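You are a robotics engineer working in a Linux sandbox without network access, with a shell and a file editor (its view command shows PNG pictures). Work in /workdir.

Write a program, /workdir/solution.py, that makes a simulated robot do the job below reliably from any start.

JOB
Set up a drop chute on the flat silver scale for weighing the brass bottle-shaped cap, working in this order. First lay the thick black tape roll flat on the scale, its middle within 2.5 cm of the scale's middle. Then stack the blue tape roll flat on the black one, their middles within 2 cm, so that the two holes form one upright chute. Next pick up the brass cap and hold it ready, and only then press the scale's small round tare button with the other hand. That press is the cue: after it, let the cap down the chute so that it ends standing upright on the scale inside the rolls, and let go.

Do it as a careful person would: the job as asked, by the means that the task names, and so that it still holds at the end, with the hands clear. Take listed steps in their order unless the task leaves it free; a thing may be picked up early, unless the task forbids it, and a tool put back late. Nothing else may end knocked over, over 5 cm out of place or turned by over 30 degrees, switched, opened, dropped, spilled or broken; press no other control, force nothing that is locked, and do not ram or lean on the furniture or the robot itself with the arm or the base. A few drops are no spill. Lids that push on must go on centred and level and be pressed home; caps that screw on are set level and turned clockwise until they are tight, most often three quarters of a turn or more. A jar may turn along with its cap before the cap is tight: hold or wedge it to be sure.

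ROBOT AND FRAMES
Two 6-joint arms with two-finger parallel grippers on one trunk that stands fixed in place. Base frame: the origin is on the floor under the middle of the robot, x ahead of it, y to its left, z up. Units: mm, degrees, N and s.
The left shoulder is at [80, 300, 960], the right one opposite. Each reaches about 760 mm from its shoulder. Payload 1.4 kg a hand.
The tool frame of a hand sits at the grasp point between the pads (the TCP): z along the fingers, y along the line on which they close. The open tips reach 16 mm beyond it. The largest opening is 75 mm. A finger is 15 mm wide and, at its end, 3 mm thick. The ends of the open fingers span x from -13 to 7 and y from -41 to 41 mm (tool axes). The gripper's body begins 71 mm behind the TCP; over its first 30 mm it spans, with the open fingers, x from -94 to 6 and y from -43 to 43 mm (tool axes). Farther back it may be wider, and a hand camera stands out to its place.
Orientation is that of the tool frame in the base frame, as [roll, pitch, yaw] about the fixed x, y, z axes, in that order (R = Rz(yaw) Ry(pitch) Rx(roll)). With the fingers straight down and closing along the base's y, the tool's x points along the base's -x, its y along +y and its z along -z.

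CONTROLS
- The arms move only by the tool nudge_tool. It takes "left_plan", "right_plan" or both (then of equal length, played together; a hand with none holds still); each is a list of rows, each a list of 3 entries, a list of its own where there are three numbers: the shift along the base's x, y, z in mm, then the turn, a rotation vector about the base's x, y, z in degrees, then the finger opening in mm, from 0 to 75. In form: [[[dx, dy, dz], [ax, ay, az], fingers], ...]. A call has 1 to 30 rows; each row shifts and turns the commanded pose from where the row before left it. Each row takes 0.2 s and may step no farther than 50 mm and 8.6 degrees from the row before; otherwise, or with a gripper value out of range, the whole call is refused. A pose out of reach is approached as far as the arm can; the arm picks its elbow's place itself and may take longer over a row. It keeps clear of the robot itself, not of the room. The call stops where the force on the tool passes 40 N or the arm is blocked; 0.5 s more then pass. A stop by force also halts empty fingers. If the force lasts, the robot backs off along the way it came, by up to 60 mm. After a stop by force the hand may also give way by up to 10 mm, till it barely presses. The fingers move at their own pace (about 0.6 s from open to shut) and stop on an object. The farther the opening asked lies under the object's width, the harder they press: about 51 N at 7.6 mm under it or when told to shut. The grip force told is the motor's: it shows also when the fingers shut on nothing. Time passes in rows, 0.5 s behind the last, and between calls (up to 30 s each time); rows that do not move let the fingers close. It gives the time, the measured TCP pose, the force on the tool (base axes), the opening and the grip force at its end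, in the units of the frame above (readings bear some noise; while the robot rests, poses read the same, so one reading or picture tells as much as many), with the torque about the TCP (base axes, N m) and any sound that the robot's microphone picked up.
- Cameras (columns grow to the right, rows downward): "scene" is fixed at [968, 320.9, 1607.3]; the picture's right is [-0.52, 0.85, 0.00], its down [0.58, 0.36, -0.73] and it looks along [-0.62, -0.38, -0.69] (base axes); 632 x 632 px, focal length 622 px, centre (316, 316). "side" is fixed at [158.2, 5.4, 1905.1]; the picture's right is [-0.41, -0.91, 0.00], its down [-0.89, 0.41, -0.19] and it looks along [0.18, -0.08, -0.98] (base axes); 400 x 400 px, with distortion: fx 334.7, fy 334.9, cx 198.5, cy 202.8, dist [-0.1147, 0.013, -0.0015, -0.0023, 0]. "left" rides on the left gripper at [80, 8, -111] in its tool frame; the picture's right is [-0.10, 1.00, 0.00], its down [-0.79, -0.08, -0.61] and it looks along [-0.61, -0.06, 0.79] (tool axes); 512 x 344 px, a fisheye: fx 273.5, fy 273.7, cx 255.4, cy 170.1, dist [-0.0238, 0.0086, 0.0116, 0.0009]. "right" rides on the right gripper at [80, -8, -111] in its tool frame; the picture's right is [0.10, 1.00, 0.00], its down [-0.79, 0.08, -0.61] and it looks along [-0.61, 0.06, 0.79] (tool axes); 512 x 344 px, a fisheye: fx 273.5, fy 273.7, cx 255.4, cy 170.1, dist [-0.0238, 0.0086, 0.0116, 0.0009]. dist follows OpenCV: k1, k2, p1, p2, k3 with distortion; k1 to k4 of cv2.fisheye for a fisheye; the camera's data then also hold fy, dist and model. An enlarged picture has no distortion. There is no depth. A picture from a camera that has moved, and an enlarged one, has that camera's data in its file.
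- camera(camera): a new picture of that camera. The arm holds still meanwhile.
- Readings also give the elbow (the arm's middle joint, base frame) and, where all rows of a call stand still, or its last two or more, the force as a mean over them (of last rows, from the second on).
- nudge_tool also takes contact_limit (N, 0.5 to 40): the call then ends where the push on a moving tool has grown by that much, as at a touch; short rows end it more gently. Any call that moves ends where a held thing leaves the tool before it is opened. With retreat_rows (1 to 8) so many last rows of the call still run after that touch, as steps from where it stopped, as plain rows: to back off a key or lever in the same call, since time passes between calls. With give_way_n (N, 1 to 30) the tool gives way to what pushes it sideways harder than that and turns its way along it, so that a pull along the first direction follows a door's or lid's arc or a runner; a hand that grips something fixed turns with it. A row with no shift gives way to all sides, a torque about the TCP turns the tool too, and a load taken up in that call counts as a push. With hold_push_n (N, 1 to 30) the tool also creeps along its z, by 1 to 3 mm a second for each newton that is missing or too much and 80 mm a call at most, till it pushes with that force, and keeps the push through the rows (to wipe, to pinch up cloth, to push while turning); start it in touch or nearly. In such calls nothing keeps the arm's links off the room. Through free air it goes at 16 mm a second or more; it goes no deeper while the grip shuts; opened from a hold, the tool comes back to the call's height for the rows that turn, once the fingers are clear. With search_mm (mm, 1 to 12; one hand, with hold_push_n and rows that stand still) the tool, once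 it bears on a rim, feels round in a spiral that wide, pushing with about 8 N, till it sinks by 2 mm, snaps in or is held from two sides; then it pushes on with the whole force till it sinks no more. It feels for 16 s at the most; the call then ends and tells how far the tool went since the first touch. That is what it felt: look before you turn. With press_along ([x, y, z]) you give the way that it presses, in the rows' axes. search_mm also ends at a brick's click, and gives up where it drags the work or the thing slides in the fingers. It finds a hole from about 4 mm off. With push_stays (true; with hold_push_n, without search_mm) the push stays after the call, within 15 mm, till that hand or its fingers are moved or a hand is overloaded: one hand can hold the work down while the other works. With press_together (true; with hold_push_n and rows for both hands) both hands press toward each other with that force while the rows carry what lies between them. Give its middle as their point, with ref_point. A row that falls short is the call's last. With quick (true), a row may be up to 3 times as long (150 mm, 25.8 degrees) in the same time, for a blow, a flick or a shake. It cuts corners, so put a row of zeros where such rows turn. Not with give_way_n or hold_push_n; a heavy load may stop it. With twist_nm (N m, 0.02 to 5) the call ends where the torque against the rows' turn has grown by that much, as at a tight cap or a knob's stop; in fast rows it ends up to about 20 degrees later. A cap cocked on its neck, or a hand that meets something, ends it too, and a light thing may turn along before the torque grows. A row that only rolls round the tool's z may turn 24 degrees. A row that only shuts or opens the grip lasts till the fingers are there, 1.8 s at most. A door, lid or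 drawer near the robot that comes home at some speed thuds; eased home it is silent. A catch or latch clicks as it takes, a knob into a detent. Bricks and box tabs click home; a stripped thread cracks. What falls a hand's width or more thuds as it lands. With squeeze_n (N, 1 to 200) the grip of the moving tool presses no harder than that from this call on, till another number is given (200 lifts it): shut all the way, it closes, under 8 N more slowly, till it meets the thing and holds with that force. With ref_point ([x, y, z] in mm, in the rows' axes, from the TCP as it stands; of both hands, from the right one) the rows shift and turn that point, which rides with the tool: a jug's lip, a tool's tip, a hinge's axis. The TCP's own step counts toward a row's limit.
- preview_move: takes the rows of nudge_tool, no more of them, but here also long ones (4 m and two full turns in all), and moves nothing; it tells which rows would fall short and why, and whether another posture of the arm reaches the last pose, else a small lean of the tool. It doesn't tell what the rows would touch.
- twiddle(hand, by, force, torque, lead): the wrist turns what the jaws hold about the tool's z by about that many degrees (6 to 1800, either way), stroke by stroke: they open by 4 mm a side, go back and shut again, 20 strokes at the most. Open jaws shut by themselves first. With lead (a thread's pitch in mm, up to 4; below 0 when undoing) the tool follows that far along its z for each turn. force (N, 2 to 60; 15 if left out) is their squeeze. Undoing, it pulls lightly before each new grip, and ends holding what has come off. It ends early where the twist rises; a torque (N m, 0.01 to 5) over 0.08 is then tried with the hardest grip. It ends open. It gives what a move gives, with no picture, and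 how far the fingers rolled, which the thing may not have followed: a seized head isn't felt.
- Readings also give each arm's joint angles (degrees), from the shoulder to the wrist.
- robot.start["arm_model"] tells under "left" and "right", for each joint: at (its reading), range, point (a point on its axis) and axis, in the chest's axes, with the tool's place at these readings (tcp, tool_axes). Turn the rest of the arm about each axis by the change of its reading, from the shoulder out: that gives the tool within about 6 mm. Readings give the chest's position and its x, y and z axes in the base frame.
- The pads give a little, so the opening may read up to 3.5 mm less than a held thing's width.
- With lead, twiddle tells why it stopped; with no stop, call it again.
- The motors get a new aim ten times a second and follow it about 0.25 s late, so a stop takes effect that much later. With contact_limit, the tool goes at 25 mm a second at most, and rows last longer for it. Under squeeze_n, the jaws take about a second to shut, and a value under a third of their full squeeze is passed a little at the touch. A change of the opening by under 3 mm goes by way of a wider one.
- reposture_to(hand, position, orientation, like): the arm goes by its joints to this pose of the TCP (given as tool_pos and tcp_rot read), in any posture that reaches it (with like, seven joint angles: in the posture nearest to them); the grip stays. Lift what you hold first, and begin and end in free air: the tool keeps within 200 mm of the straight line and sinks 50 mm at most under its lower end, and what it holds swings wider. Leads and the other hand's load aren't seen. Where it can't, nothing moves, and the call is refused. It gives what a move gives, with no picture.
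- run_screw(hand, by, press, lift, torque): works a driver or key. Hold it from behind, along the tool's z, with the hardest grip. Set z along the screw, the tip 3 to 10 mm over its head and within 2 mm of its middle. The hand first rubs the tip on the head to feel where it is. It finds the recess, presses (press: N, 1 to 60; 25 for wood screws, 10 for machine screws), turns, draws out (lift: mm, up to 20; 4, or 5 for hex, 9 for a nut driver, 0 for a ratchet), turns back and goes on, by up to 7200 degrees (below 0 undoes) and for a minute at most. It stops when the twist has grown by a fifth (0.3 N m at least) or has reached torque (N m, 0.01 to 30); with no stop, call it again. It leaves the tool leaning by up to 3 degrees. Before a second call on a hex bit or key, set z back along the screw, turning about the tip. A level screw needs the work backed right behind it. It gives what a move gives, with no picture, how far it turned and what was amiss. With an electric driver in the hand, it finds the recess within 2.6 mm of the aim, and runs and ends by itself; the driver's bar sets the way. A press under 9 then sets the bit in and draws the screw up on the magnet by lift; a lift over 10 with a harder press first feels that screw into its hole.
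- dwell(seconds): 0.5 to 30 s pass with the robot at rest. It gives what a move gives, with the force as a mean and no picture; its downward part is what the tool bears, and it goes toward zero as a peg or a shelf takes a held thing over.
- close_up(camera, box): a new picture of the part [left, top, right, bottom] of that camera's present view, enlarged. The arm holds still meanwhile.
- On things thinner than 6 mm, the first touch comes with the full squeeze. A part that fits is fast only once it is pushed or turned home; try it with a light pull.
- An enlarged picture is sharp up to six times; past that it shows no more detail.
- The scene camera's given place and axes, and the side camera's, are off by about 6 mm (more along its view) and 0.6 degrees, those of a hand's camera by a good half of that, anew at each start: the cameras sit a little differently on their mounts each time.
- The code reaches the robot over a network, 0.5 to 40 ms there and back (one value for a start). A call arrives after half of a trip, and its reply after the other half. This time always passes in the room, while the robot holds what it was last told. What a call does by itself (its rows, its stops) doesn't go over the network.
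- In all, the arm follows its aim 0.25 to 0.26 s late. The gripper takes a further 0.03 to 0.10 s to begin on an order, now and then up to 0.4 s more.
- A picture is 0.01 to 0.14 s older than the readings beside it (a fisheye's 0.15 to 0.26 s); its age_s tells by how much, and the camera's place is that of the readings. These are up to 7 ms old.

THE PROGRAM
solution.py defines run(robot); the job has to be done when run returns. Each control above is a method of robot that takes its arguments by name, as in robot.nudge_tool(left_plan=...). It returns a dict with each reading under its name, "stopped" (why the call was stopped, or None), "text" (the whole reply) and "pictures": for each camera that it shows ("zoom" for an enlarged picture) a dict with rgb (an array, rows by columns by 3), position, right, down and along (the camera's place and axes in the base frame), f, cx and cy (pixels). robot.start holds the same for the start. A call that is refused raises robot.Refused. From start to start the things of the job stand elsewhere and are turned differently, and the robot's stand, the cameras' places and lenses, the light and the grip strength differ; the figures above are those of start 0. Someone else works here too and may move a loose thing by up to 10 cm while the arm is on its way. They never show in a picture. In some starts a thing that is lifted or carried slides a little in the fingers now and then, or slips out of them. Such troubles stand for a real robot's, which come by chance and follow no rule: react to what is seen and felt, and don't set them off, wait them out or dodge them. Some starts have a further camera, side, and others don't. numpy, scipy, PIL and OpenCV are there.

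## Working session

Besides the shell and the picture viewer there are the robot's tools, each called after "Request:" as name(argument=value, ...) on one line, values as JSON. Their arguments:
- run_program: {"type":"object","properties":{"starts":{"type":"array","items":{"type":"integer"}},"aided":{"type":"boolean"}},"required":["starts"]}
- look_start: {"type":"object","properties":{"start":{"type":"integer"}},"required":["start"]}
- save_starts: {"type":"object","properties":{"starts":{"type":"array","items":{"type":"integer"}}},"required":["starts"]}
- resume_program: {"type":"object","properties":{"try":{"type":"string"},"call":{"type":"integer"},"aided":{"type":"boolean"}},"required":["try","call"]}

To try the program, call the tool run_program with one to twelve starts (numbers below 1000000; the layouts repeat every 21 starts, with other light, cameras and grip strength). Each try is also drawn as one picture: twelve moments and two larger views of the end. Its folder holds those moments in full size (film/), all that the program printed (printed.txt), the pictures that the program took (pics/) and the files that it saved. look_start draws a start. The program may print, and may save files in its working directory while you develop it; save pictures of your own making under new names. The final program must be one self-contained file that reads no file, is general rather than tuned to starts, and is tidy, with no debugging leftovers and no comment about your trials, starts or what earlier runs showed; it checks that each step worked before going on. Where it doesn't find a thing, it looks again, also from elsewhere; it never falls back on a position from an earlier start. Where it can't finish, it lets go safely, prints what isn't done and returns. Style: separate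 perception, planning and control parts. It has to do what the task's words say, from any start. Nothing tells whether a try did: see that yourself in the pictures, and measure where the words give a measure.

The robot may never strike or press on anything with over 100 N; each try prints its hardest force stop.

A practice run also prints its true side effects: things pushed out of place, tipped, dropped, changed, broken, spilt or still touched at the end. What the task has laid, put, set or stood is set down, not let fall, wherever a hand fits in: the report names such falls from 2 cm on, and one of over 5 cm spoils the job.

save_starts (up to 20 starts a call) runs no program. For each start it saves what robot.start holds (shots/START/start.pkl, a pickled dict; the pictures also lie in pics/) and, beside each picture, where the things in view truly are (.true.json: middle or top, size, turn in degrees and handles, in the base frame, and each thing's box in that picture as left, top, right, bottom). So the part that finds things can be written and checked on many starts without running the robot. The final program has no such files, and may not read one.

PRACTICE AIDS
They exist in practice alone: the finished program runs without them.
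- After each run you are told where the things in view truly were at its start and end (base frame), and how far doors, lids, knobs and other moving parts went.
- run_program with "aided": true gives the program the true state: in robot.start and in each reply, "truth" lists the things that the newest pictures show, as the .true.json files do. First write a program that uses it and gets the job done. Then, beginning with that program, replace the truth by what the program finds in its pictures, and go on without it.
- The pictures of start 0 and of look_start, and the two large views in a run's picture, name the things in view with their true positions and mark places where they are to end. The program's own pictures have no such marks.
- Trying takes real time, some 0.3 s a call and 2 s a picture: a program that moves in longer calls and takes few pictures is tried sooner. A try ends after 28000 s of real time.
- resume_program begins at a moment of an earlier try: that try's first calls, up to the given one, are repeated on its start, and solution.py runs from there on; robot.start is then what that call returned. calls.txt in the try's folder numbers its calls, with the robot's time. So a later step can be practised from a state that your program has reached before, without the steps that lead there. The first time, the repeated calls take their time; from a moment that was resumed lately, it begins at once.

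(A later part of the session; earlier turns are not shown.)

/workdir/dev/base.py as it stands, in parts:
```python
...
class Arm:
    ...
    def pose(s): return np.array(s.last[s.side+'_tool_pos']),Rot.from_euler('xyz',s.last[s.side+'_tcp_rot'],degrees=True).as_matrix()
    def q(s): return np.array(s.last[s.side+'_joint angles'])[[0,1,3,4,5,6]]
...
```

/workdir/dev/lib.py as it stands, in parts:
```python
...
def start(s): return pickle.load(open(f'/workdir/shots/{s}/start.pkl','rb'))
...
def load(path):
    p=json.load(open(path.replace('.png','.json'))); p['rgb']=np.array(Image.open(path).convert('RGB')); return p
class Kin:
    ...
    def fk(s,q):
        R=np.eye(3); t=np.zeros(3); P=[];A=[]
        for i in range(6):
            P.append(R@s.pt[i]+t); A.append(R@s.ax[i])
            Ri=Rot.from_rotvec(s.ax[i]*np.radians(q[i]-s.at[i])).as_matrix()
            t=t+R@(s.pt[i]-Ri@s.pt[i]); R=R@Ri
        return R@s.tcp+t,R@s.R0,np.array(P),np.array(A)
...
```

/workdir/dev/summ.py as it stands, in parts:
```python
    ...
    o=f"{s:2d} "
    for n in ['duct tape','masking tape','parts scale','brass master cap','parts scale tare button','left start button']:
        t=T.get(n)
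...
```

View /workdir/dev/v.png

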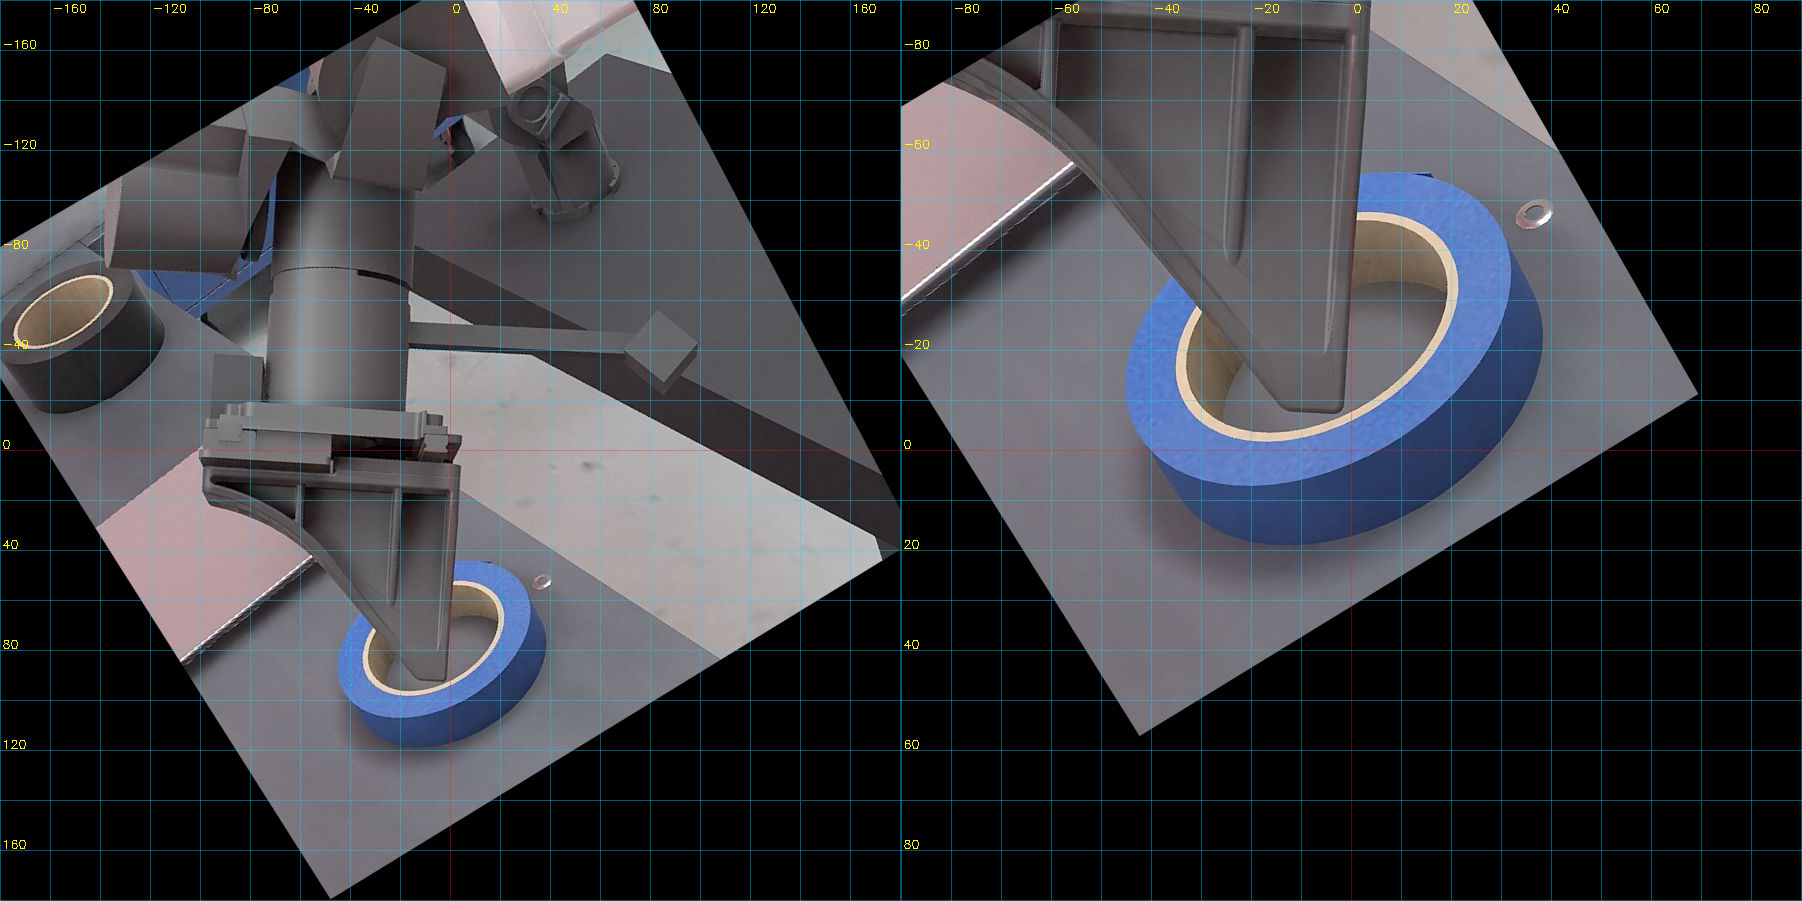

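```bash
cd /workdir; mkdir -p src; cat > src/a_geometry.py <<'E'
"""Build a drop chute of two tape rolls on a scale, tare it, and lower the brass cap into it.

Units are mm and degrees, in the robot's base frame.  The parts, in order:
geometry (frames, shapes), perception (pictures to poses), planning (poses to
grasps and paths), control (paths to moves), and the job itself.
"""
import copy
import itertools

import cv2
import numpy as np
from scipy.spatial.transform import Rotation

# =============================================================================
# Geometry
# =============================================================================

BENCH_Z = 900.0
UP = np.array([0.0, 0.0, 1.0])


def unit(v):
    return v / (np.linalg.norm(v, axis=-1, keepdims=True) + 1e-12)


def turn(rotvec):
    """Rotation matrix of a rotation vector in degrees."""
    return cv2.Rodrigues(np.radians(np.asarray(rotvec, float)))[0]


def turn_between(start, end):
    """Rotation vector (degrees, base axes) that takes one attitude to another."""
    return Rotation.from_matrix(end @ start.T).as_rotvec(degrees=True)


def bearing(v):
    return np.degrees(np.arctan2(v[1], v[0]))


def heading(angle):
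    a = np.radians(angle)
    return np.stack([np.cos(a), np.sin(a), 0.0 * a], -1)


class Pose:
    """A rigid placement: position p and attitude R."""

    def __init__(self, p, R=None):
        self.p = np.array(p, float)
        self.R = np.eye(3) if R is None else np.array(R, float)

    def __matmul__(self, other):
        return Pose(self.R @ other.p + self.p, self.R @ other.R)

    def inverse(self):
        return Pose(-self.R.T @ self.p, self.R.T)

    def to_world(self, points):
        return np.asarray(points, float) @ self.R.T + self.p

    def to_local(self, points):
        return (np.asarray(points, float) - self.p) @ self.R

    def moved(self, shift, rotvec=(0, 0, 0)):
        """Shifted, and turned about its own origin, in base axes."""
        return Pose(self.p + shift, turn(rotvec) @ self.R)

    def offset_to(self, other):
        """The six numbers (shift, turn) for which self.moved(...) gives other."""
        return np.r_[other.p - self.p, turn_between(self.R, other.R)]

    @property
    def lean(self):
        """Angle between the own z axis and the vertical."""
        return np.degrees(np.arccos(np.clip(self.R[2, 2], -1, 1)))


def slab_distance(across, z, low, high):
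    """Signed distance to an upright prism, from the signed distance to its footprint."""
    along = np.maximum(low - z, z - high)
    return (np.hypot(np.maximum(across, 0), np.maximum(along, 0))
            + np.minimum(np.maximum(across, along), 0))


def rectangle_distance(points, half, corner):
    d = np.abs(points[..., :2]) - np.asarray(half) + corner
    return np.linalg.norm(np.maximum(d, 0), axis=-1) + np.minimum(d.max(-1), 0) - corner


# An edge probe is a row of nine numbers: a point of a visible edge, the edge's direction
# (the inner side lies to its left, seen from the camera), and the colour that the inner
# side has more of (zeros if any contrast will do).
ANY = (0.0, 0.0, 0.0)
RED = (1.0, 0.0, 0.0)
NOT_RED = (-1.0, 0.0, 0.0)
DARK = (-0.6, -0.6, -0.6)
BLUE = (-0.8, -0.2, 1.0)
YELLOW = (0.8, 0.4, -1.2)
GREEN = (-0.8, 1.2, -0.4)


def probes(points, directions, colour):
    return np.c_[points, unit(directions), np.tile(colour, (len(points), 1))]


def arc_probes(radius, z, colour, count, start=0.0, span=360.0, centre=(0.0, 0.0)):
    angles = start + span * (np.arange(count) + 0.5) / count
    return probes(radius * heading(angles) + [*centre, z], heading(angles + 90), colour)


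def line_probes(a, b, colour, count):
    a, b = np.asarray(a, float), np.asarray(b, float)
    steps = (np.arange(count)[:, None] + 0.5) / count
    return probes(a + steps * (b - a), np.tile(b - a, (count, 1)), colour)


def rectangle_probes(centre, half, corner, colour, spacing):
    rows = []
    for k in range(4):
        out, along = heading(90.0 * k), heading(90.0 * k + 90)
        middle = np.asarray(centre) + out * half[k % 2]
        length = half[1 - k % 2] - max(corner, 1.5)
        rows.append(line_probes(middle - along * length, middle + along * length, colour,
                                int(2 * length / spacing)))
        if corner:
            hub = middle + along * length - out * corner
            rows.append(arc_probes(corner, centre[2], colour, 3, 90 * k, 90, hub[:2]))
    return np.vstack(rows)


def flank_probes(profile, eye, colour, spacing):
    """The two flanks of a solid of revolution, given as (radius, z) points going up."""
    rows = []
    for (r0, z0), (r1, z1) in zip(profile, profile[1:]):
        count = int(np.hypot(r1 - r0, z1 - z0) / spacing + 0.5)
        slope = (r1 - r0) / (z1 - z0 + 1e-6)
        grazing = (r0 + slope * (eye[2] - z0)) / np.hypot(*eye[:2])
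        if count and abs(grazing) < 0.95:
            for side in (1, -1):
                out = heading(bearing(eye) + side * np.degrees(np.arccos(grazing)))
                ends = [r0 * out + z0 * UP, r1 * out + z1 * UP][::side]
                rows.append(line_probes(*ends, colour, count))
    return np.vstack(rows) if rows else np.zeros((0, 9))


class Roll:
    """A tape roll on a tan card core.  Its origin is the middle of its underside."""
    HOLE, CORE = 38.0, 41.0

    def __init__(self, name, radius, height, colour):
        self.name, self.radius, self.height, self.colour = name, radius, height, colour
        self.size = np.hypot(radius, height / 2)

    def distance(self, points):
        r = np.hypot(points[..., 0], points[..., 1])
        return slab_distance(np.maximum(r - self.radius, self.HOLE - r), points[..., 2], 0, self.height)

    def edges(self, eye):
        near, top = bearing(eye), self.height
        return np.vstack([
            arc_probes(self.CORE, top, RED, 72),
            arc_probes(self.HOLE, top, NOT_RED, 48),
            arc_probes(self.radius, top, self.colour, 20, near + 100, 160),
            arc_probes(self.radius, top, ANY, 16, near - 70, 140),
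            arc_probes(self.radius, 0, self.colour, 16, near - 70, 140),
            flank_probes([(self.radius, 0), (self.radius, top)], eye, self.colour, 8)])


class Scale:
    """The flat scale.  Its display and tare button lie at the end towards its own -y."""
    name, height, size = "scale", 18.0, 135.0
    HALF, CORNER = (84.5, 109.5), 20.0
    DISPLAY, DISPLAY_HALF = np.array([0.0, -86.0, 18.0]), (30.0, 12.0)
    BUTTON, BUTTON_RADIUS = np.array([56.0, -86.0, 21.0]), 9.0

    def distance(self, points):
        return slab_distance(rectangle_distance(points, self.HALF, self.CORNER), points[..., 2], 0, self.height)

    def outline(self):
        return rectangle_probes((0, 0, self.height), self.HALF, self.CORNER, ANY, 9)

    def marks(self, eye):
        near, centre = bearing(eye - self.BUTTON), self.BUTTON[:2]
        return np.vstack([
            rectangle_probes(self.DISPLAY, self.DISPLAY_HALF, 0, ANY, 3.5),
            arc_probes(self.BUTTON_RADIUS, self.height + 0.3, DARK, 12, near - 90, 180, centre),
            arc_probes(self.BUTTON_RADIUS - 0.3, self.height + 2.0, DARK, 12, near + 90, 180, centre)])

    def edges(self, eye):
        return np.vstack([self.outline(), self.marks(eye)])


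class Cap:
    """The brass bottle-shaped cap.  Its origin is the middle of its foot."""
    name, height, radius, size = "brass cap", 78.0, 18.3, 43.0
    NECK = 7.0
    PROFILE = [(18.4, 0), (18.4, 10), (18.0, 48), (17.2, 53), (14.8, 58), (10.2, 62), (9.8, 65),
               (7.0, 65.1), (7.0, 78)]

    def distance(self, points):
        r, z = np.hypot(points[..., 0], points[..., 1]), points[..., 2]
        return np.min([slab_distance(r - 18.3, z, 0, 52), slab_distance(r - 14.8, z, 52, 58),
                       slab_distance(r - 10.0, z, 58, 65), slab_distance(r - self.NECK, z, 65, 78)], 0)

    def edges(self, eye):
        near = bearing(eye)
        return np.vstack([
            flank_probes(self.PROFILE, eye, YELLOW, 2.5),
            arc_probes(18.4, 0, YELLOW, 14, near - 75, 150),
            arc_probes(self.NECK, self.height, YELLOW, 10, near + 100, 160)])


class StartButton:
    """A yellow box with a green mushroom button: never to be touched."""
    name, height, size = "start button", 75.0, 62.0
    HALF, BOX_TOP, KNOB, KNOB_Z = 35.0, 50.0, 28.0, 64.0

    def distance(self, points):
        r, z = np.hypot(points[..., 0], points[..., 1]), points[..., 2]
        return np.min([slab_distance(rectangle_distance(points, (self.HALF,) * 2, 1), z, 0, self.BOX_TOP),
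                       slab_distance(r - self.KNOB, z, self.KNOB_Z - 4, self.KNOB_Z + 2),
                       slab_distance(r - 0.6 * self.KNOB, z, self.BOX_TOP, self.height - 1)], 0)

    def edges(self, eye):
        rows = [arc_probes(self.KNOB, self.KNOB_Z - 2, GREEN, 16, bearing(eye) - 100, 200)]
        facing = [eye @ heading(90.0 * k) > self.HALF for k in range(4)]
        for k in range(4):
            out, along = heading(90.0 * k) * self.HALF, heading(90.0 * k + 90) * self.HALF
            level = (0 if facing[k] else self.BOX_TOP) * UP
            rows.append(line_probes(out - along + level, out + along + level, YELLOW, 10))
            if facing[k] != facing[(k + 1) % 4]:
                ends = [out + along, out + along + self.BOX_TOP * UP]
                rows.append(line_probes(*(ends if facing[k] else ends[::-1]), YELLOW, 8))
        return np.vstack(rows)


BLACK_ROLL = Roll("black roll", 57.5, 48.0, ANY)
BLUE_ROLL = Roll("blue roll", 56.0, 25.0, BLUE)
SCALE, CAP, START_BUTTON = Scale(), Cap(), StartButton()


class Thing:
    """A shape at a pose."""

    def __init__(self, shape, pose):
        self.shape, self.pose = shape, pose

    def distance(self, points):
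        return self.shape.distance(self.pose.to_local(points))

    @property
    def middle(self):
        return self.pose.to_world(UP * self.shape.height / 2)

    @property
    def top(self):
        return self.pose.to_world(UP * self.shape.height)


E
cat > src/b_perception.py <<'E'
# =============================================================================
# Perception
# =============================================================================

class View:
    """One picture with its camera.  The camera's pose may be replaced by a better one."""

    def __init__(self, picture):
        self.rgb = np.asarray(picture["rgb"], np.float32) / 255
        self.pose = Pose(picture["position"], Rotation.from_matrix(
            np.c_[picture["right"], picture["down"], picture["along"]]).as_matrix())
        self.focal = np.array([picture["f"], picture.get("fy", picture["f"])])
        self.centre = np.array([picture["cx"], picture["cy"]]) - 0.5
        self.model, self.dist = picture.get("model"), picture.get("dist")
        self.size = np.array(self.rgb.shape[1::-1])
        self.hidden = np.zeros(self.rgb.shape[:2], np.uint8)
        self._blurred = {}

    def at(self, pose):
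        view = copy.copy(self)
        view.pose = pose
        return view

    def project(self, points):
        x, y, z = np.moveaxis(self.pose.to_local(points), -1, 0)
        if self.model == "fisheye":
            r = np.hypot(x, y) + 1e-9
            angle = np.minimum(np.arctan2(r, z), 1.4)
            gain = angle * np.polyval([*self.dist[::-1], 1], angle ** 2) / r
            a, b = x * gain, y * gain
        else:
            a, b = np.clip(np.stack([x, y]) / np.maximum(z, 1.0), -5, 5)
            if self.model:
                k1, k2, p1, p2, k3 = self.dist
                r2 = np.minimum(a * a + b * b, 1.5)
                gain = np.polyval([k3, k2, k1, 1], r2)
                a, b = (a * gain + 2 * p1 * a * b + p2 * (r2 + 2 * a * a),
                        b * gain + 2 * p2 * a * b + p1 * (r2 + 2 * b * b))
        return np.stack([a, b], -1) * self.focal + self.centre

    def blurred(self, sigma):
        if sigma not in self._blurred:
            self._blurred[sigma] = cv2.GaussianBlur(self.rgb, (0, 0), sigma)
        return self._blurred[sigma]

    def shows(self, pixels, border=3):
        """Which pixels lie in the picture and are not covered by the camera's own hand."""
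        inside = ((pixels >= border) & (pixels <= self.size - 1 - border)).all(-1)
        u, v = np.moveaxis(np.clip(pixels, 0, self.size - 1).astype(int), -1, 0)
        return inside & (self.hidden[v, u] == 0)

    def pixels_per_mm(self, point):
        return np.linalg.norm(self.project(point + self.pose.R[:, 0]) - self.project(point))


def sample(image, pixels):
    """Bilinear samples of an image at an array of pixels with two or more leading axes."""
    grid = pixels.reshape(pixels.shape[0], -1, 2).astype(np.float32)
    values = cv2.remap(image, grid, None, cv2.INTER_LINEAR, borderMode=cv2.BORDER_REPLICATE)
    return values.reshape(pixels.shape[:-1] + image.shape[2:])


class Edges:
    """The edge probes of a thing that a view should show, with their places in the picture."""

    def __init__(self, view, thing, others=(), part=None):
        eye = thing.pose.to_local(view.pose.p)
        rows = (part or thing.shape.edges)(eye)
        points = thing.pose.to_world(rows[:, :3])
        pixels = view.project(points)
        seen = view.shows(pixels)
        rays = points[:, None] + unit(view.pose.p - points)[:, None] * np.geomspace(3, 220, 26)[:, None]
        ahead = np.geomspace(3, 220, 26) < np.linalg.norm(view.pose.p - points, axis=1)[:, None]
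        for other in others:
            seen &= ~((other.distance(rays) < -1.0) & ahead).any(1)
        self.share = seen.mean()
        self.points, self.pixels, self.colours = points[seen], pixels[seen], rows[seen, 6:]
        self.along = unit(view.project(self.points + rows[seen, 3:6] @ thing.pose.R.T) - self.pixels)
        self.inward = self.along[:, ::-1] * [1, -1]

    def contrast(self, step):
        """Strength of each probe's edge, from the colour step across it (probes on axis -2)."""
        signed = (step * self.colours).sum(-1)
        return np.where(self.colours.any(1), signed, 0.6 * np.linalg.norm(step, axis=-1))

    def match(self, view, reach):
        """For each probe: how far inward (pixels) the picture's edge lies, and its weight."""
        offsets = np.arange(-reach - 1.5, reach + 1.51, 0.5)
        grid = (self.pixels + offsets[:, None, None, None] * self.inward
                + np.array([-1.5, 0, 1.5])[:, None, None] * self.along)
        profile = sample(view.blurred(0.7), grid).mean(1)
        strength = self.contrast(profile[4:] - profile[:-4])
        offsets = offsets[2:-2]
        peaks = (strength[1:-1] >= strength[:-2]) & (strength[1:-1] > strength[2:])
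        merit = np.sqrt(np.maximum(strength[1:-1], 0)) * np.exp(-(offsets[1:-1, None] / reach) ** 2) * peaks
        best, probe = merit.argmax(0) + 1, np.arange(len(self.points))
        before, peak, after = (strength[best + k, probe] for k in (-1, 0, 1))
        shift = 0.25 * (after - before) / np.maximum(2 * peak - before - after, 1e-6)
        weight = np.clip((peak - 0.012) / 0.05, 0, 1) * (merit.max(0) > 0)
        return offsets[best] + np.clip(shift, -0.5, 0.5), weight

    def pull(self, view):
        """Pixels that each probe moves inward per mm that its point moves."""
        return np.stack([((view.project(self.points + axis) - self.pixels) * self.inward).sum(1)
                         for axis in np.eye(3)], 1)


def lever(pull, points, pivot):
    """Pixels per mm of shift and per degree of turn about a pivot."""
    return np.c_[pull, np.radians(np.cross(points - pivot, pull))]


def fit(view, things, spreads, camera_spread, pivot, reach, others=()):
    """Adjust things and camera together till the things' edges lie on the picture's.

    The spreads tell how far each of the six pose numbers may be off; the camera turns about
    the pivot.  Returns the corrected view, the corrected things and each thing's support:
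    the share of its visible edges that were found.
    """
    spread = np.concatenate([camera_spread, *spreads]).astype(float)
    state = np.zeros(len(spread))
    mount = Pose(pivot).inverse() @ view.pose

    def placed():
        return (view.at(Pose(pivot).moved(state[:3], state[3:6]) @ mount),
                [Thing(t.shape, t.pose.moved(*state[6 * k + 6:6 * k + 12].reshape(2, 3)))
                 for k, t in enumerate(things)])

    for span in np.geomspace(max(reach, 3.0), 2.5, 7):
        now, moved = placed()
        rows, misses, weights = [], [], []
        for k, thing in enumerate(moved):
            edges = Edges(now, thing, [*moved, *others])
            if len(edges.points):
                miss, weight = edges.match(now, span)
                pull = edges.pull(now)
                row = np.zeros((len(miss), len(state)))
                row[:, :6] = -lever(pull, edges.points, pivot + state[:3])
                row[:, 6 * k + 6:6 * k + 12] = lever(pull, edges.points, thing.pose.p)
                rows.append(row * spread), misses.append(miss), weights.append(weight)
        if not rows:
            break
        rows, misses, weights = np.vstack(rows), np.concatenate(misses), np.concatenate(weights)
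        prior, step = state / np.maximum(spread, 1e-9), np.zeros(len(state))
        for tolerance in np.geomspace(span, max(0.7, span / 5), 4):
            w = 0.25 * weights / (1 + ((misses - rows @ step) / tolerance) ** 2) ** 2
            step = np.linalg.solve(rows.T @ (rows * w[:, None]) + np.eye(len(state)),
                                   rows.T @ (w * misses) - prior)
        state += step * spread
    now, moved = placed()
    return now, moved, [support(now, thing, [*moved, *others]) for thing in moved]


def support(view, thing, others=(), part=None):
    """Share of a thing's visible edges that the picture bears out; 0 if too little of it shows."""
    edges = Edges(view, thing, others, part)
    if edges.share < 0.15:
        return 0.0
    slack = max(1.0, 0.6 * view.pixels_per_mm(thing.middle))
    miss, weight = edges.match(view, 3 * slack)
    return float(np.mean(weight * (np.abs(miss) < slack)))


def slide_search(view, thing, reach, others=()):
    """Slide a thing's outline over the picture, at several distances; give its best place."""
    best = (-np.inf, thing)
    grain = float(np.clip(round(0.9 * view.pixels_per_mm(thing.middle)), 1, 4))
    line = np.arange(-reach, reach + 0.1, 1.5 * grain)
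    shifts = np.stack(np.meshgrid(line, line), -1).reshape(-1, 1, 2)
    for depth in (0.9, 0.95, 1.0, 1.05, 1.1):
        trial = Thing(thing.shape, thing.pose.moved((depth - 1) * (thing.middle - view.pose.p)))
        edges = Edges(view, trial, [trial, *others])
        if len(edges.points) < 12:
            continue
        image, pixels, gap = view.blurred(grain), edges.pixels + shifts, 1.2 * grain * edges.inward
        strength = edges.contrast(sample(image, pixels + gap) - sample(image, pixels - gap))
        score = (np.tanh(strength / 0.07) * view.shows(pixels)).mean(1)
        score -= 0.04 * (shifts[:, 0] ** 2).sum(1) / reach ** 2 + 2 * (depth - 1) ** 2
        if score.max() > best[0]:
            across = view.pose.R[:, :2].T
            slope = (view.project(trial.middle + across) - view.project(trial.middle)).T
            shift = np.linalg.solve(slope, shifts[score.argmax(), 0]) @ across
            best = (score.max(), Thing(thing.shape, trial.pose.moved(shift)))
    return best[1]


E
cat > dev/cal.py <<'E'
import sys; sys.path.insert(0,'dev')
import pickle
exec(open('src/a_geometry.py').read()+open('src/b_perception.py').read())
from PIL import Image
def true_things(T):
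    o={}
    for n,s in [('duct tape',BLACK_ROLL),('masking tape',BLUE_ROLL),('parts scale',SCALE),('brass master cap',CAP)]:
        if n in T: o[n]=Thing(s,Pose([*T[n]['centre'][:2],T[n]['foot_top_z'][0]],turn([0,0,T[n]['yaw']])))
    for n in ['left start button','right start button']:
        if n in T: o[n]=Thing(START_BUTTON,Pose([*T[n]['centre'][:2],900]))
    return o
def draw(view,things,z=2,flip=False):
    im=cv2.resize((view.rgb*255).astype(np.uint8),None,fx=z,fy=z,interpolation=cv2.INTER_CUBIC)
    for t in things:
        e=Edges(view,t,things)
        for p in e.pixels: cv2.circle(im,tuple(np.round(((p+.5)*z-.5)*8).astype(int)),8,(255,0,255),-1,cv2.LINE_AA,3)
    return im[::-1,::-1] if flip else im
if __name__=='__main__':
  out=[];ims=[]
  for s in (19,4,13):
    T,m,L=pickle.load(open(f'runs/006_start{s}/log.pkl','rb')); th=true_things(T)
    for tag,side,r,pic in L:
        if tag=='prof': continue
        v=View(pic); tool=Pose(r[side+'_tool_pos'],Rotation.from_euler('xyz',r[side+'_tcp_rot'],degrees=True).as_matrix())
        best=None
        for n in th:
            if 'button' in n or not v.shows(v.project(th[n].middle),20): continue
            f=slide_search(v,th[n],45)
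            a,b=unit(th[n].middle-v.pose.p),unit(f.middle-v.pose.p)
            v1=v.at(v.pose.moved(0,np.degrees(np.cross(b,a))))
            ts=list(th.values())
            v2,_,sup=fit(v1,ts,[[.3,.3,0,0,0,.3]]*len(ts),[15,15,15,5,5,5],v.pose.p,14)
            v2,_,sup=fit(v2,ts,[[.3,.3,0,0,0,.3]]*len(ts),[15,15,15,5,5,5],v.pose.p,6)
            if best is None or sum(sup)>sum(best[1]): best=(v2,sup)
        v2,sup=best; true=v2.pose@v.pose.inverse()@tool
        e=tool.offset_to(true); q=np.array(r[side+'_joint angles'])[[0,1,3,4,5,6]]
        out.append((s,side,q,tool.p,tool.R,true.p,true.R,sup))
        print(s,side[0],q.round(0).astype(int),'dp',e[:3].round(0),'dR(tool)',(tool.R.T@e[3:]).round(1),'sup',round(sum(sup),1))
        ims.append(draw(v2,ts,2,True))
  pickle.dump(out,open('dev/cal.pkl','wb'))
  Image.fromarray(np.vstack([np.hstack([ims[0],ims[2]]),np.hstack([ims[38],ims[70]])])).save('dev/v.png')
E
time python3 dev/cal.py
```

```text
19 l [ 13   6  92  56  82 -15] dp [1. 4. 1.] dR(tool) [-0.3  4.4 -4. ] sup 2.9
19 l [-59 -24 122  52  46 -51] dp [  6. -12.  -4.] dR(tool) [ 1.6  3.5 -6.3] sup 3.1
19 l [ 32   2  90  68 104  36] dp [5. 8. 3.] dR(tool) [-2.9  1.9 -2.4] sup 3.1
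19 l [  8   8  80  67  74 -32] dp [-1.  1.  1.] dR(tool) [ 1.1  4.3 -4.4] sup 2.7
19 l [-50  -8  95  73  59 -55] dp [  4. -11.  -0.] dR(tool) [ 2.3  3.8 -5.4] sup 3.5
19 l [-26 -31 126  41  88  -2] dp [ 3. -4. -3.] dR(tool) [-0.8  4.7 -3.9] sup 2.9
19 l [-23 -10  98  62  93   5] dp [ 3. -3. -0.] dR(tool) [-1.3  4.1 -3.4] sup 3.2
19 l [-55 -24 119  53  50 -46] dp [  4. -11.  -3.] dR(tool) [ 1.7  3.9 -6.3] sup 3.5
19 l [  7 -10 102  71 126  64] dp [4. 6. 5.] dR(tool) [-2.4  0.6 -1.6] sup 2.3
19 l [-14 -17 111  62 100  21] dp [ 3. -2.  1.] dR(tool) [-2.2  3.2 -2.6] sup 3.0
19 l [ -9 -13 111  50 117  36] dp [ 3. -0.  0.] dR(tool) [-2.8  2.4 -1.8] sup 2.4
19 l [ 40  -1  98  58 122  48] dp [6. 8. 2.] dR(tool) [-2.8  0.8 -1.4] sup 3.5
19 l [-17   9  84  74 102  41] dp [ 5. -1.  2.] dR(tool) [-3.4  2.1 -2.3] sup 2.3
19 l [20 25 66 75 95 18] dp [4. 4. 3.] dR(tool) [-2.5  2.9 -3. ] sup 2.7
19 r [46 15 91 24 86 -3] dp [-13.   5.   8.] dR(tool) [ 1.5 -3.9  1.2] sup 2.1
19 r [ 39  26  59  57  74 -20] dp [-12.   7.   5.] dR(tool) [ 2.9 -3.1  0.1] sup 2.2
19 r [ 45  -8 106  52 105  25] dp [-11.  11.   7.] dR(tool) [-0.8 -4.4  2.8] sup 2.5
19 r [41  0 88 70 97 18] dp [-11.  11.   6.] dR(tool) [-0.1 -4.6  2.1] sup 3.4
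19 r [ 38  40  44  66  71 -29] dp [-11.   6.   3.] dR(tool) [ 3.4 -2.2 -0.1] sup 1.9
19 r [ 20   8  93  54  62 -44] dp [-6.  0.  6.] dR(tool) [ 3.7 -1.2 -0.5] sup 2.6
19 r [ 10  -1  98  61  57 -53] dp [-6. -3.  5.] dR(tool) [ 3.9 -0.5 -0.7] sup 2.4
19 r [ 22   4  87  68  74 -36] dp [-6.  0.  6.] dR(tool) [ 3.8 -2.3  0.7] sup 2.4
19 r [ 54  21  72  45 102  13] dp [-15.   9.   7.] dR(tool) [ 0.3 -4.2  2.4] sup 3.5
19 r [ 46   6  89  60 110  37] dp [-14.  14.   6.] dR(tool) [-1.7 -4.2  3.1] sup 2.7
19 r [ 40  40  38  76  78 -23] dp [-12.   8.   2.] dR(tool) [ 3.2 -3.1  0.4] sup 1.7
19 r [ 28  23  69  78  80 -42] dp [-6.  4.  4.] dR(tool) [ 4.4 -1.7  0.7] sup 2.0
19 r [38  0 88 71 95 12] dp [-10.   9.   6.] dR(tool) [ 0.5 -4.5  2.1] sup 3.2
19 r [ 27  20  70  75  76 -42] dp [-7.  3.  4.] dR(tool) [ 4.2 -1.6  0.5] sup 2.5
4 l [-12  -7 108  53  56 -49] dp [ 1. -2.  0.] dR(tool) [-0.1  0.2  1.8] sup 3.9
4 l [ 44  39  41  78 102  28] dp [ 2.  0. -2.] dR(tool) [-0.6  0.4  2.1] sup 3.4
4 l [ 42  39  43  69 101  18] dp [ 1. -2. -3.] dR(tool) [-0.5  0.5  2.2] sup 3.5
4 l [ 44  33  53  68 104  25] dp [ 1.  0. -2.] dR(tool) [-0.7  0.4  2.3] sup 3.3
4 l [39 13 87 38 95  5] dp [ 1. -1. -3.] dR(tool) [-0.3  0.5  2.3] sup 3.6
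4 l [ 25 -27 122  43 117  28] dp [-2. -1.  0.] dR(tool) [-0.1  0.1  2.1] sup 3.8
4 l [33 22 75 48 84 -9] dp [ 1. -1. -2.] dR(tool) [-0.8  0.5  2.1] sup 2.5
4 l [41 32 53 65 98 13] dp [ 2.  0. -2.] dR(tool) [-0.4  0.4  2.1] sup 3.6
4 l [ 29 -11 114  48 128  48] dp [-2.  0. -0.] dR(tool) [0.1 0.2 2. ] sup 3.2
4 l [ 33  40  39  78  85 -13] dp [ 3. -1. -3.] dR(tool) [-0.7  0.4  1.9] sup 3.5
4 l [-22  -8  96  75  57 -59] dp [ 1. -1.  0.] dR(tool) [-0.1  0.2  1.7] sup 4.0
4 l [ 44  38  45  77 101  28] dp [ 2. -1. -2.] dR(tool) [-0.6  0.3  2.1] sup 3.4
4 l [ 14   0  97  62 104  33] dp [-1. -0. -1.] dR(tool) [0.1 0.2 2. ] sup 2.8
4 l [  6  -2 101  56  88  -4] dp [-0. -1. -1.] dR(tool) [-0.3  0.3  1.9] sup 3.9
4 r [ 20  13  77  63  80 -20] dp [ -1. -10.  -7.] dR(tool) [-1.2  5.  -0.5] sup 3.0
4 r [ 36  36  46  82 101  38] dp [  0. -16.  -5.] dR(tool) [ 3.5  4.2 -2.7] sup 2.2
4 r [-15   8  80  70  58 -52] dp [-2.  2. -7.] dR(tool) [-3.2  2.6  1.4] sup 3.1
4 r [ 41   6  99  36 113  24] dp [  2. -15. -14.] dR(tool) [ 2.2  4.8 -4. ] sup 3.8
4 r [25 15 70 71 87 -8] dp [ -1. -11.  -5.] dR(tool) [-0.3  5.5 -1.5] sup 3.6
4 r [ 10  -1 100  44  99  11] dp [ -4.  -3. -11.] dR(tool) [ 0.9  5.1 -2.5] sup 3.0
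4 r [ 24  37  47  70  78 -24] dp [ -2. -13.  -9.] dR(tool) [-1.4  4.5 -0.6] sup 2.1
4 r [27  1 92 46 88 -3] dp [  0. -12. -13.] dR(tool) [ 0.2  5.4 -1.5] sup 3.3
4 r [ 17  23  58  79  77 -34] dp [-2. -9. -5.] dR(tool) [-2.5  4.1 -0.7] sup 3.4
4 r [ -4   4  94  49  72 -25] dp [ -3.  -1. -10.] dR(tool) [-2.   4.4  0. ] sup 3.6
4 r [ 30  -3 105  52 125  49] dp [ -1. -11.  -9.] dR(tool) [ 3.2  3.  -4.6] sup 1.8
4 r [ 20  20  76  50  70 -27] dp [ -1.  -9. -12.] dR(tool) [-1.7  4.4 -0.1] sup 2.9
4 r [ 37  10  91  41 108  20] dp [  1. -15. -13.] dR(tool) [ 1.9  5.1 -3.5] sup 3.9
4 r [ 41  15  85  47 114  33] dp [  1. -15. -10.] dR(tool) [ 2.9  4.4 -4. ] sup 3.0
13 l [ 27  13  73  78  77 -38] dp [-1. -2.  6.] dR(tool) [-2.4  0.4  0. ] sup 1.8
13 l [38 22 70 68 94 12] dp [-1. -5.  6.] dR(tool) [-1.6 -1.2 -0.4] sup 1.6
13 l [ 46  18  69  79 102  39] dp [-1. -6.  4.] dR(tool) [-0.4 -1.8 -0.6] sup 3.0
13 l [ 30  17  68  80  80 -33] dp [-2. -5.  6.] dR(tool) [-2.5  0.2  0.3] sup 1.5
13 l [ 25   2  88  67  74 -33] dp [-3. -3.  6.] dR(tool) [-2.6  0.2  0.5] sup 2.4
13 l [-18  12  82  64  78 -26] dp [-1.  2.  6.] dR(tool) [-1.9 -0.4 -0. ] sup 2.9
13 l [ 25 -13 120  28  69 -20] dp [-2. -1.  8.] dR(tool) [-2.1 -0.3  0.4] sup 2.4
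13 l [ 28  19  66  76  71 -44] dp [ 0. -4.  7.] dR(tool) [-1.9  1.1 -0.1] sup 2.5
13 l [ 51 -16 116  38 111  21] dp [-5. -4.  8.] dR(tool) [-0.9 -1.8 -0.6] sup 3.7
13 l [-20  11  82  57  71 -29] dp [-2.  2.  6.] dR(tool) [-1.9 -0.3 -0. ] sup 3.7
13 l [ 56   4  92  64 115  50] dp [-3. -6.  6.] dR(tool) [ 0.1 -2.  -0.8] sup 3.1
13 l [41 16 71 76 96 20] dp [-2. -5.  4.] dR(tool) [-0.9 -2.1 -0.2] sup 2.9
13 l [ -1  -4 102  47 104  18] dp [-1.  0.  8.] dR(tool) [-0.3 -1.4 -0.9] sup 2.1
13 l [-33  -4 106  44  56 -40] dp [-5.  3.  7.] dR(tool) [-1.8  0.4  0.3] sup 3.0
13 r [ 41  -8 108  44  86  -5] dp [ 2.  1. -2.] dR(tool) [1.7 0.4 0.3] sup 3.0
13 r [51 10 82 68 98 21] dp [ 3.  0. -2.] dR(tool) [ 1.7 -0.9  0.2] sup 2.7
13 r [45 14 74 67 92  4] dp [ 1.  2. -2.] dR(tool) [ 1.7 -0.  -0. ] sup 3.5
13 r [  8  10  83  62  79 -23] dp [ 0.  3. -2.] dR(tool) [1.2 1.  0.4] sup 3.3
13 r [44 27 52 78 91  4] dp [ 2.  2. -2.] dR(tool) [1.7 0.  0.2] sup 3.5
13 r [ 22  12  82  57 104  23] dp [ 2.  1. -1.] dR(tool) [ 1.1 -0.6  0.2] sup 2.8
13 r [42 20 70 63 88 -5] dp [ 2.  1. -2.] dR(tool) [1.8 0.5 0.3] sup 3.0
13 r [ 36  -5 103  46  78 -16] dp [ 1.  3. -2.] dR(tool) [1.5 0.9 0.2] sup 3.2
13 r [ 36  32  46  82  74 -41] dp [ 1.  1. -1.] dR(tool) [1.2 1.9 0.4] sup 2.7
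13 r [ 34  10  80  69  77 -29] dp [-0.  3. -2.] dR(tool) [1.3 1.2 0.1] sup 2.6
13 r [46  0 91 57 93  5] dp [ 2.  1. -2.] dR(tool) [ 1.8 -0.1  0.2] sup 3.5
13 r [ 37  16  68  74  81 -21] dp [ 1.  3. -2.] dR(tool) [1.5 1.1 0.2] sup 3.3
13 r [  3  10  78  73  76 -34] dp [-0.  2. -1.] dR(tool) [1.  1.3 0.5] sup 2.7
13 r [ 28  21  63  82  72 -52] dp [-0.  1. -1.] dR(tool) [0.9 2.  0.5] sup 3.5
real	2m1.312s
user	2m14.898s
sys	0m2.758s
```

View /workdir/dev/v.png

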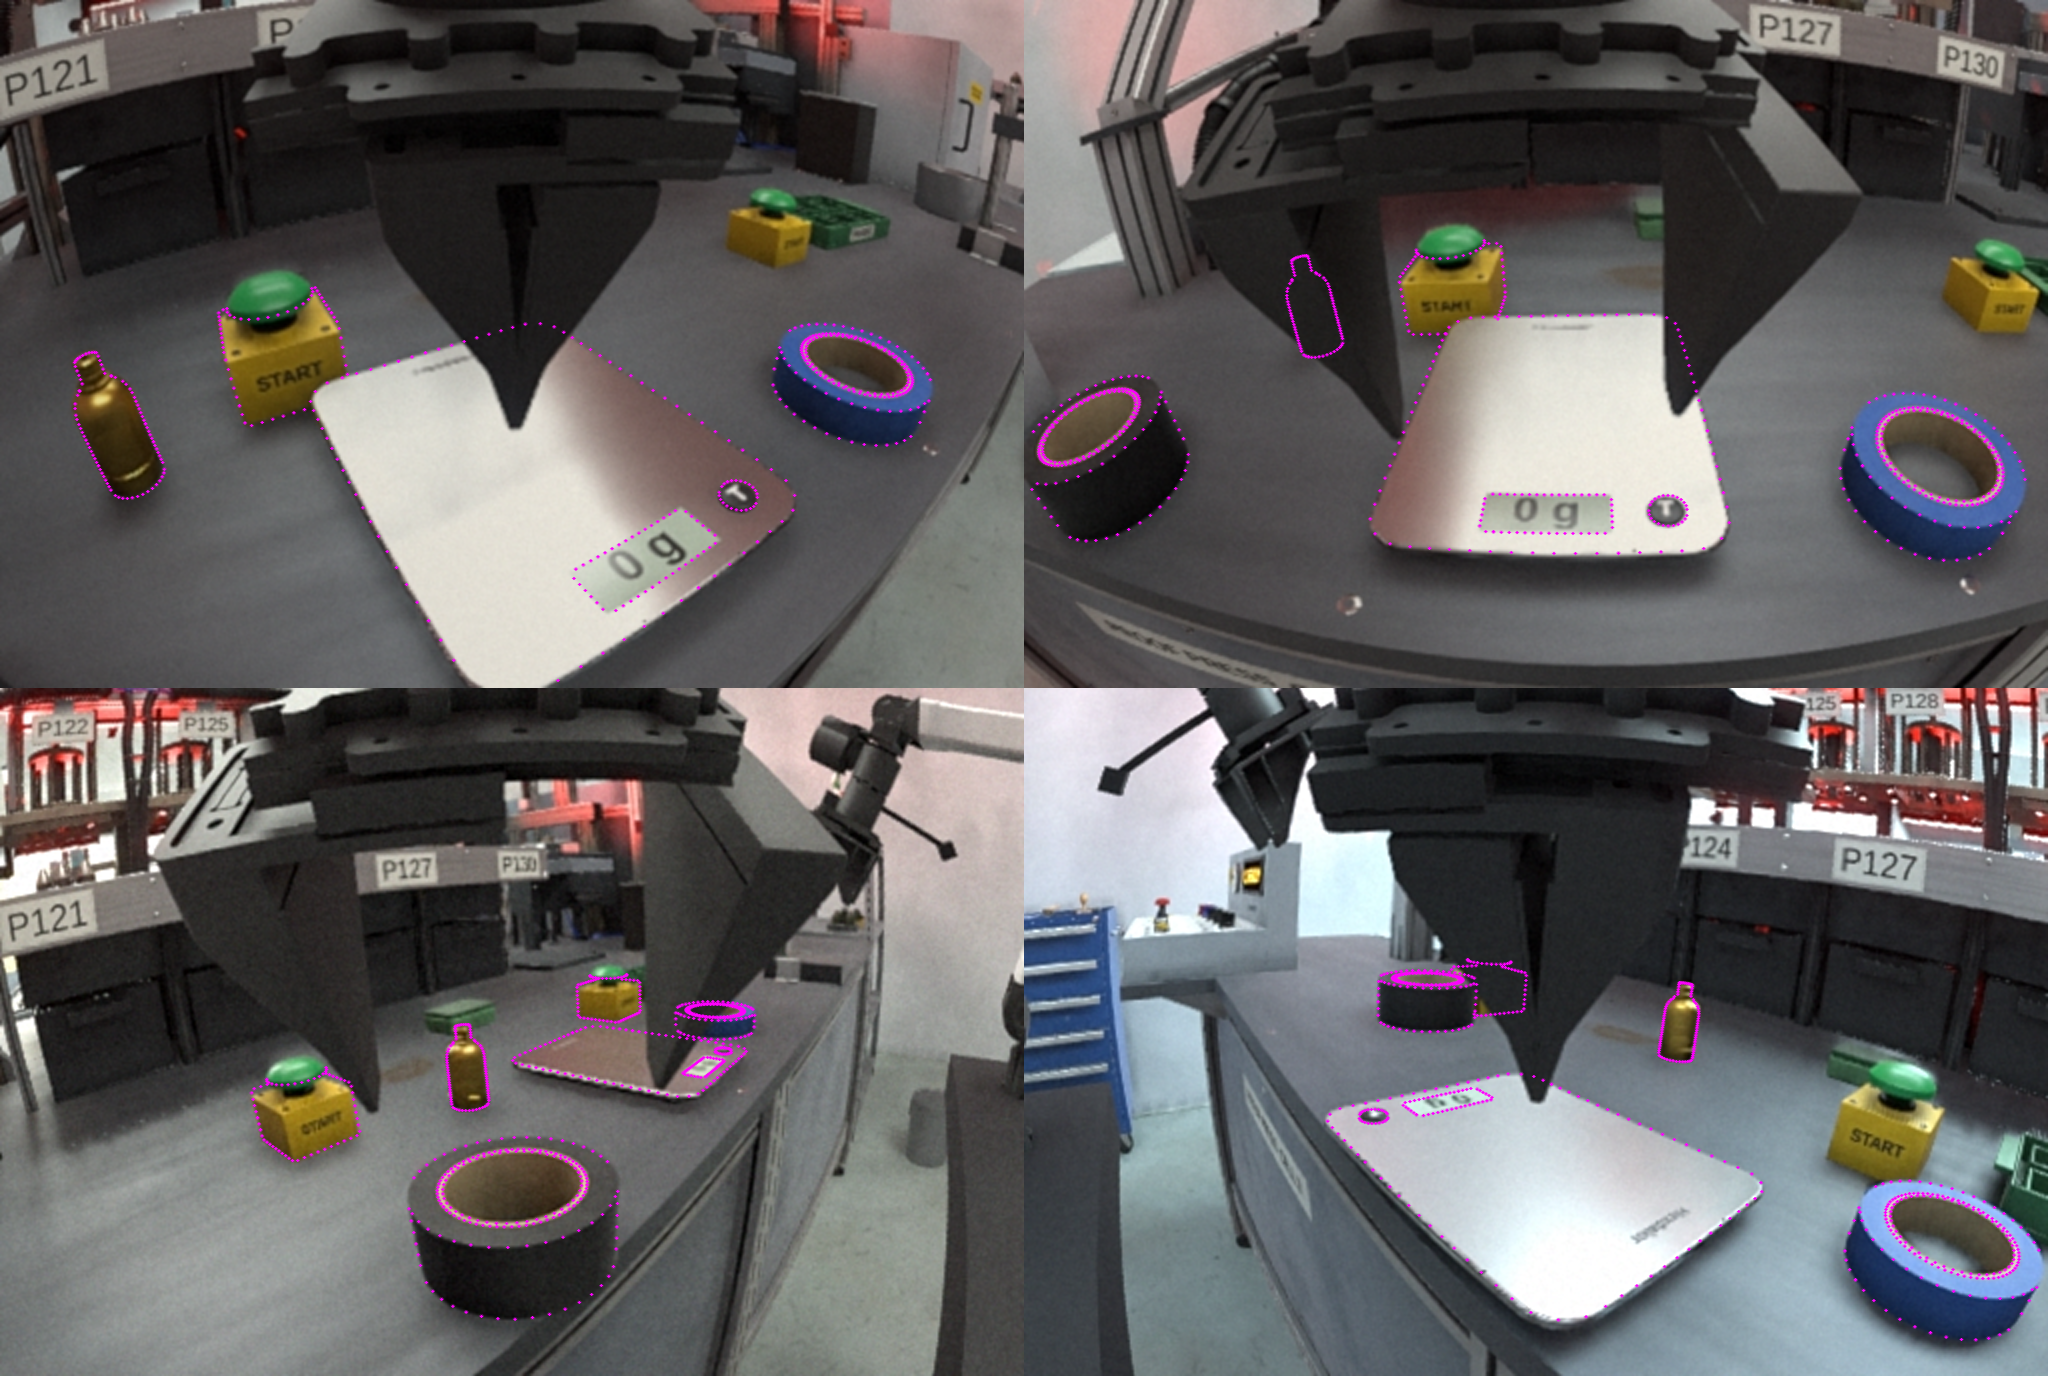

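```bash
cd /workdir; cat > dev/cal2.py <<'E'
import sys; sys.path.insert(0,'dev')
from lib import *
np.set_printoptions(suppress=True,linewidth=200,precision=2)
D=pickle.load(open('dev/cal.pkl','rb'))
for mode in (0,1,2):
 for s in (19,4,13):
  T,m,L=pickle.load(open(f'runs/006_start{s}/log.pkl','rb'))
  for side in ('left','right'):
    k=Kin(m[side],np.array([0,0,960.])); d=[x for x in D if x[0]==s and x[1]==side]
    def res(x):
        o=[]
        for _,_,q,p,R,tp,tR,sup in d:
            p0,R0,P,A=k.fk(q)
            tau=np.array([np.cross(p0+R0@[-44,0,-120]-P[i],[0,0,-1])@A[i] for i in range(6)])/300
            p1,R1,_,_=k.fk(q+x[:6]+x[12:18]*tau)
            pp=p+p1-p0; RR=R1@R0.T@R
            pp=pp+RR@x[6:9]+x[18:21]; RR=Rot.from_rotvec(np.radians(x[21:24])).as_matrix()@RR@Rot.from_rotvec(np.radians(x[9:12])).as_matrix()
            o.append(np.r_[tp-pp,5*Rot.from_matrix(tR@RR.T).as_rotvec(degrees=True)])
        return np.array(o)
    sg=np.r_[[3]*6,[2]*3,[.3]*3,[2 if mode==1 else 1e-4]*6,[8 if mode==2 else 1e-4]*3,[1e-4]*3]
    x=least_squares(lambda x:np.r_[res(x*sg).ravel()/.7,x],np.zeros(24),loss='soft_l1').x*sg
    r=res(x); print(s,side[0],'dq',x[:6],'mount',x[6:12],x[12:18] if mode==1 else x[18:21] if mode else '','rms',np.sqrt((r**2).mean(0))/[1,1,1,5,5,5])
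 print()
E
python3 dev/cal2.py
```

```text
19 l dq [ 0.82  1.57 -0.9   3.05  1.63  4.21] mount [-11.22  -2.85  -0.66   0.19   0.49  -0.  ]  rms [1.64 6.02 3.42 0.21 0.25 0.12]
19 r dq [ 1.93 -2.09  1.73 -3.91  2.06  3.02] mount [11.31  3.68 -3.93  0.62  0.19 -0.02]  rms [1.33 1.44 3.67 0.29 0.18 0.18]
4 l dq [ 0.08  0.42 -0.04  0.04  0.06 -1.93] mount [-1.33 -1.05 -0.61 -0.34 -0.03  0.03]  rms [1.5  0.8  0.59 0.3  0.17 0.15]
4 r dq [-1.09  2.14 -1.28  4.1  -0.08 -2.67] mount [-5.21 -0.88 -0.27 -0.11  0.37 -0.01]  rms [1.16 3.45 2.69 0.28 0.2  0.18]
13 l dq [ 1.09 -0.56  0.56 -1.5   1.85  1.17] mount [ 0.48 -1.21 -5.54 -0.36  0.33  0.01]  rms [1.46 2.81 1.64 0.31 0.25 0.15]
13 r dq [ 0.72 -0.03  0.46 -0.26  2.25  0.9 ] mount [-2.5   1.18  0.88 -0.21  0.06 -0.01]  rms [0.83 0.99 0.75 0.19 0.11 0.15]

19 l dq [ 0.72  2.78 -4.57  3.46  1.53  4.1 ] mount [-10.36  -3.15   0.6    0.14   0.49  -0.  ] [-0.   -1.26  3.19  0.06  0.29 -0.  ] rms [1.59 5.93 1.99 0.21 0.27 0.11]
19 r dq [ 1.85 -4.45  2.95 -3.82  1.83  3.01] mount [10.09  3.5  -3.23  0.72  0.06 -0.02] [ 0.    1.88 -1.04 -0.04  3.86  0.01] rms [1.19 1.38 1.37 0.16 0.4  0.16]
4 l dq [ 0.22 -0.62  0.21 -0.12  0.12 -1.8 ] mount [-2.93 -0.08 -1.25 -0.33 -0.13  0.02] [ 0.    0.59  0.41 -0.68  2.95  0.  ] rms [0.93 0.95 0.36 0.25 0.15 0.12]
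4 r dq [-1.09  3.48 -5.74  4.98 -0.03 -2.65] mount [-4.76 -0.79  0.38 -0.2   0.27 -0.01] [-0.   -0.94  3.89 -2.45  2.03 -0.  ] rms [1.02 3.5  1.38 0.34 0.23 0.15]
13 l dq [ 1.08 -1.62  2.02 -1.64  1.82  1.15] mount [-0.21 -1.24 -5.81 -0.37  0.19  0.01] [-0.    0.92 -1.36  1.09  3.2   0.  ] rms [1.29 2.82 1.18 0.34 0.2  0.12]
13 r dq [ 0.74 -0.31 -0.76  0.05  2.26  0.91] mount [-2.59  1.11  1.14 -0.22  0.02 -0.01] [ 0.    0.26  1.15 -1.16  0.9  -0.  ] rms [0.81 1.   0.66 0.19 0.1  0.14]

19 l dq [0.54 0.   0.64 3.17 1.72 3.95] mount [-3.94 -0.87 -4.27  0.4   0.42 -0.01] [14.64  1.88  1.76] rms [0.5  0.62 0.55 0.24 0.23 0.12]
19 r dq [ 0.35  0.92 -2.17 -3.3   1.91  1.74] mount [ 3.44 -0.77 -3.48 -0.2   0.41  0.02] [-24.97  -0.1   -6.02] rms [0.7  1.22 1.37 0.15 0.11 0.16]
4 l dq [-0.26  0.53 -0.4   0.28  0.09 -2.24] mount [-1.46  1.23 -0.85 -0.14 -0.03  0.  ] [-2.52 -4.36 -1.24] rms [0.51 0.73 0.46 0.31 0.18 0.16]
4 r dq [-0.06 -0.02  0.34  4.94 -0.14 -1.77] mount [ 0.68  0.22 -2.14  0.46  0.13 -0.02] [18.73 -0.78 -2.63] rms [0.35 0.92 0.88 0.19 0.19 0.17]
13 l dq [ 0.61  0.1   0.44 -2.1   1.85  0.72] mount [-1.68 -0.05 -2.6  -0.15  0.38 -0.01] [-8.17 -0.57  4.04] rms [0.84 0.55 1.06 0.32 0.24 0.15]
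13 r dq [ 0.57 -0.39  0.51  0.07  2.24  0.76] mount [-0.98  1.08  1.31 -0.27  0.04 -0.01] [ 1.81  3.04 -0.45] rms [0.58 0.8  0.71 0.19 0.1  0.15]
```

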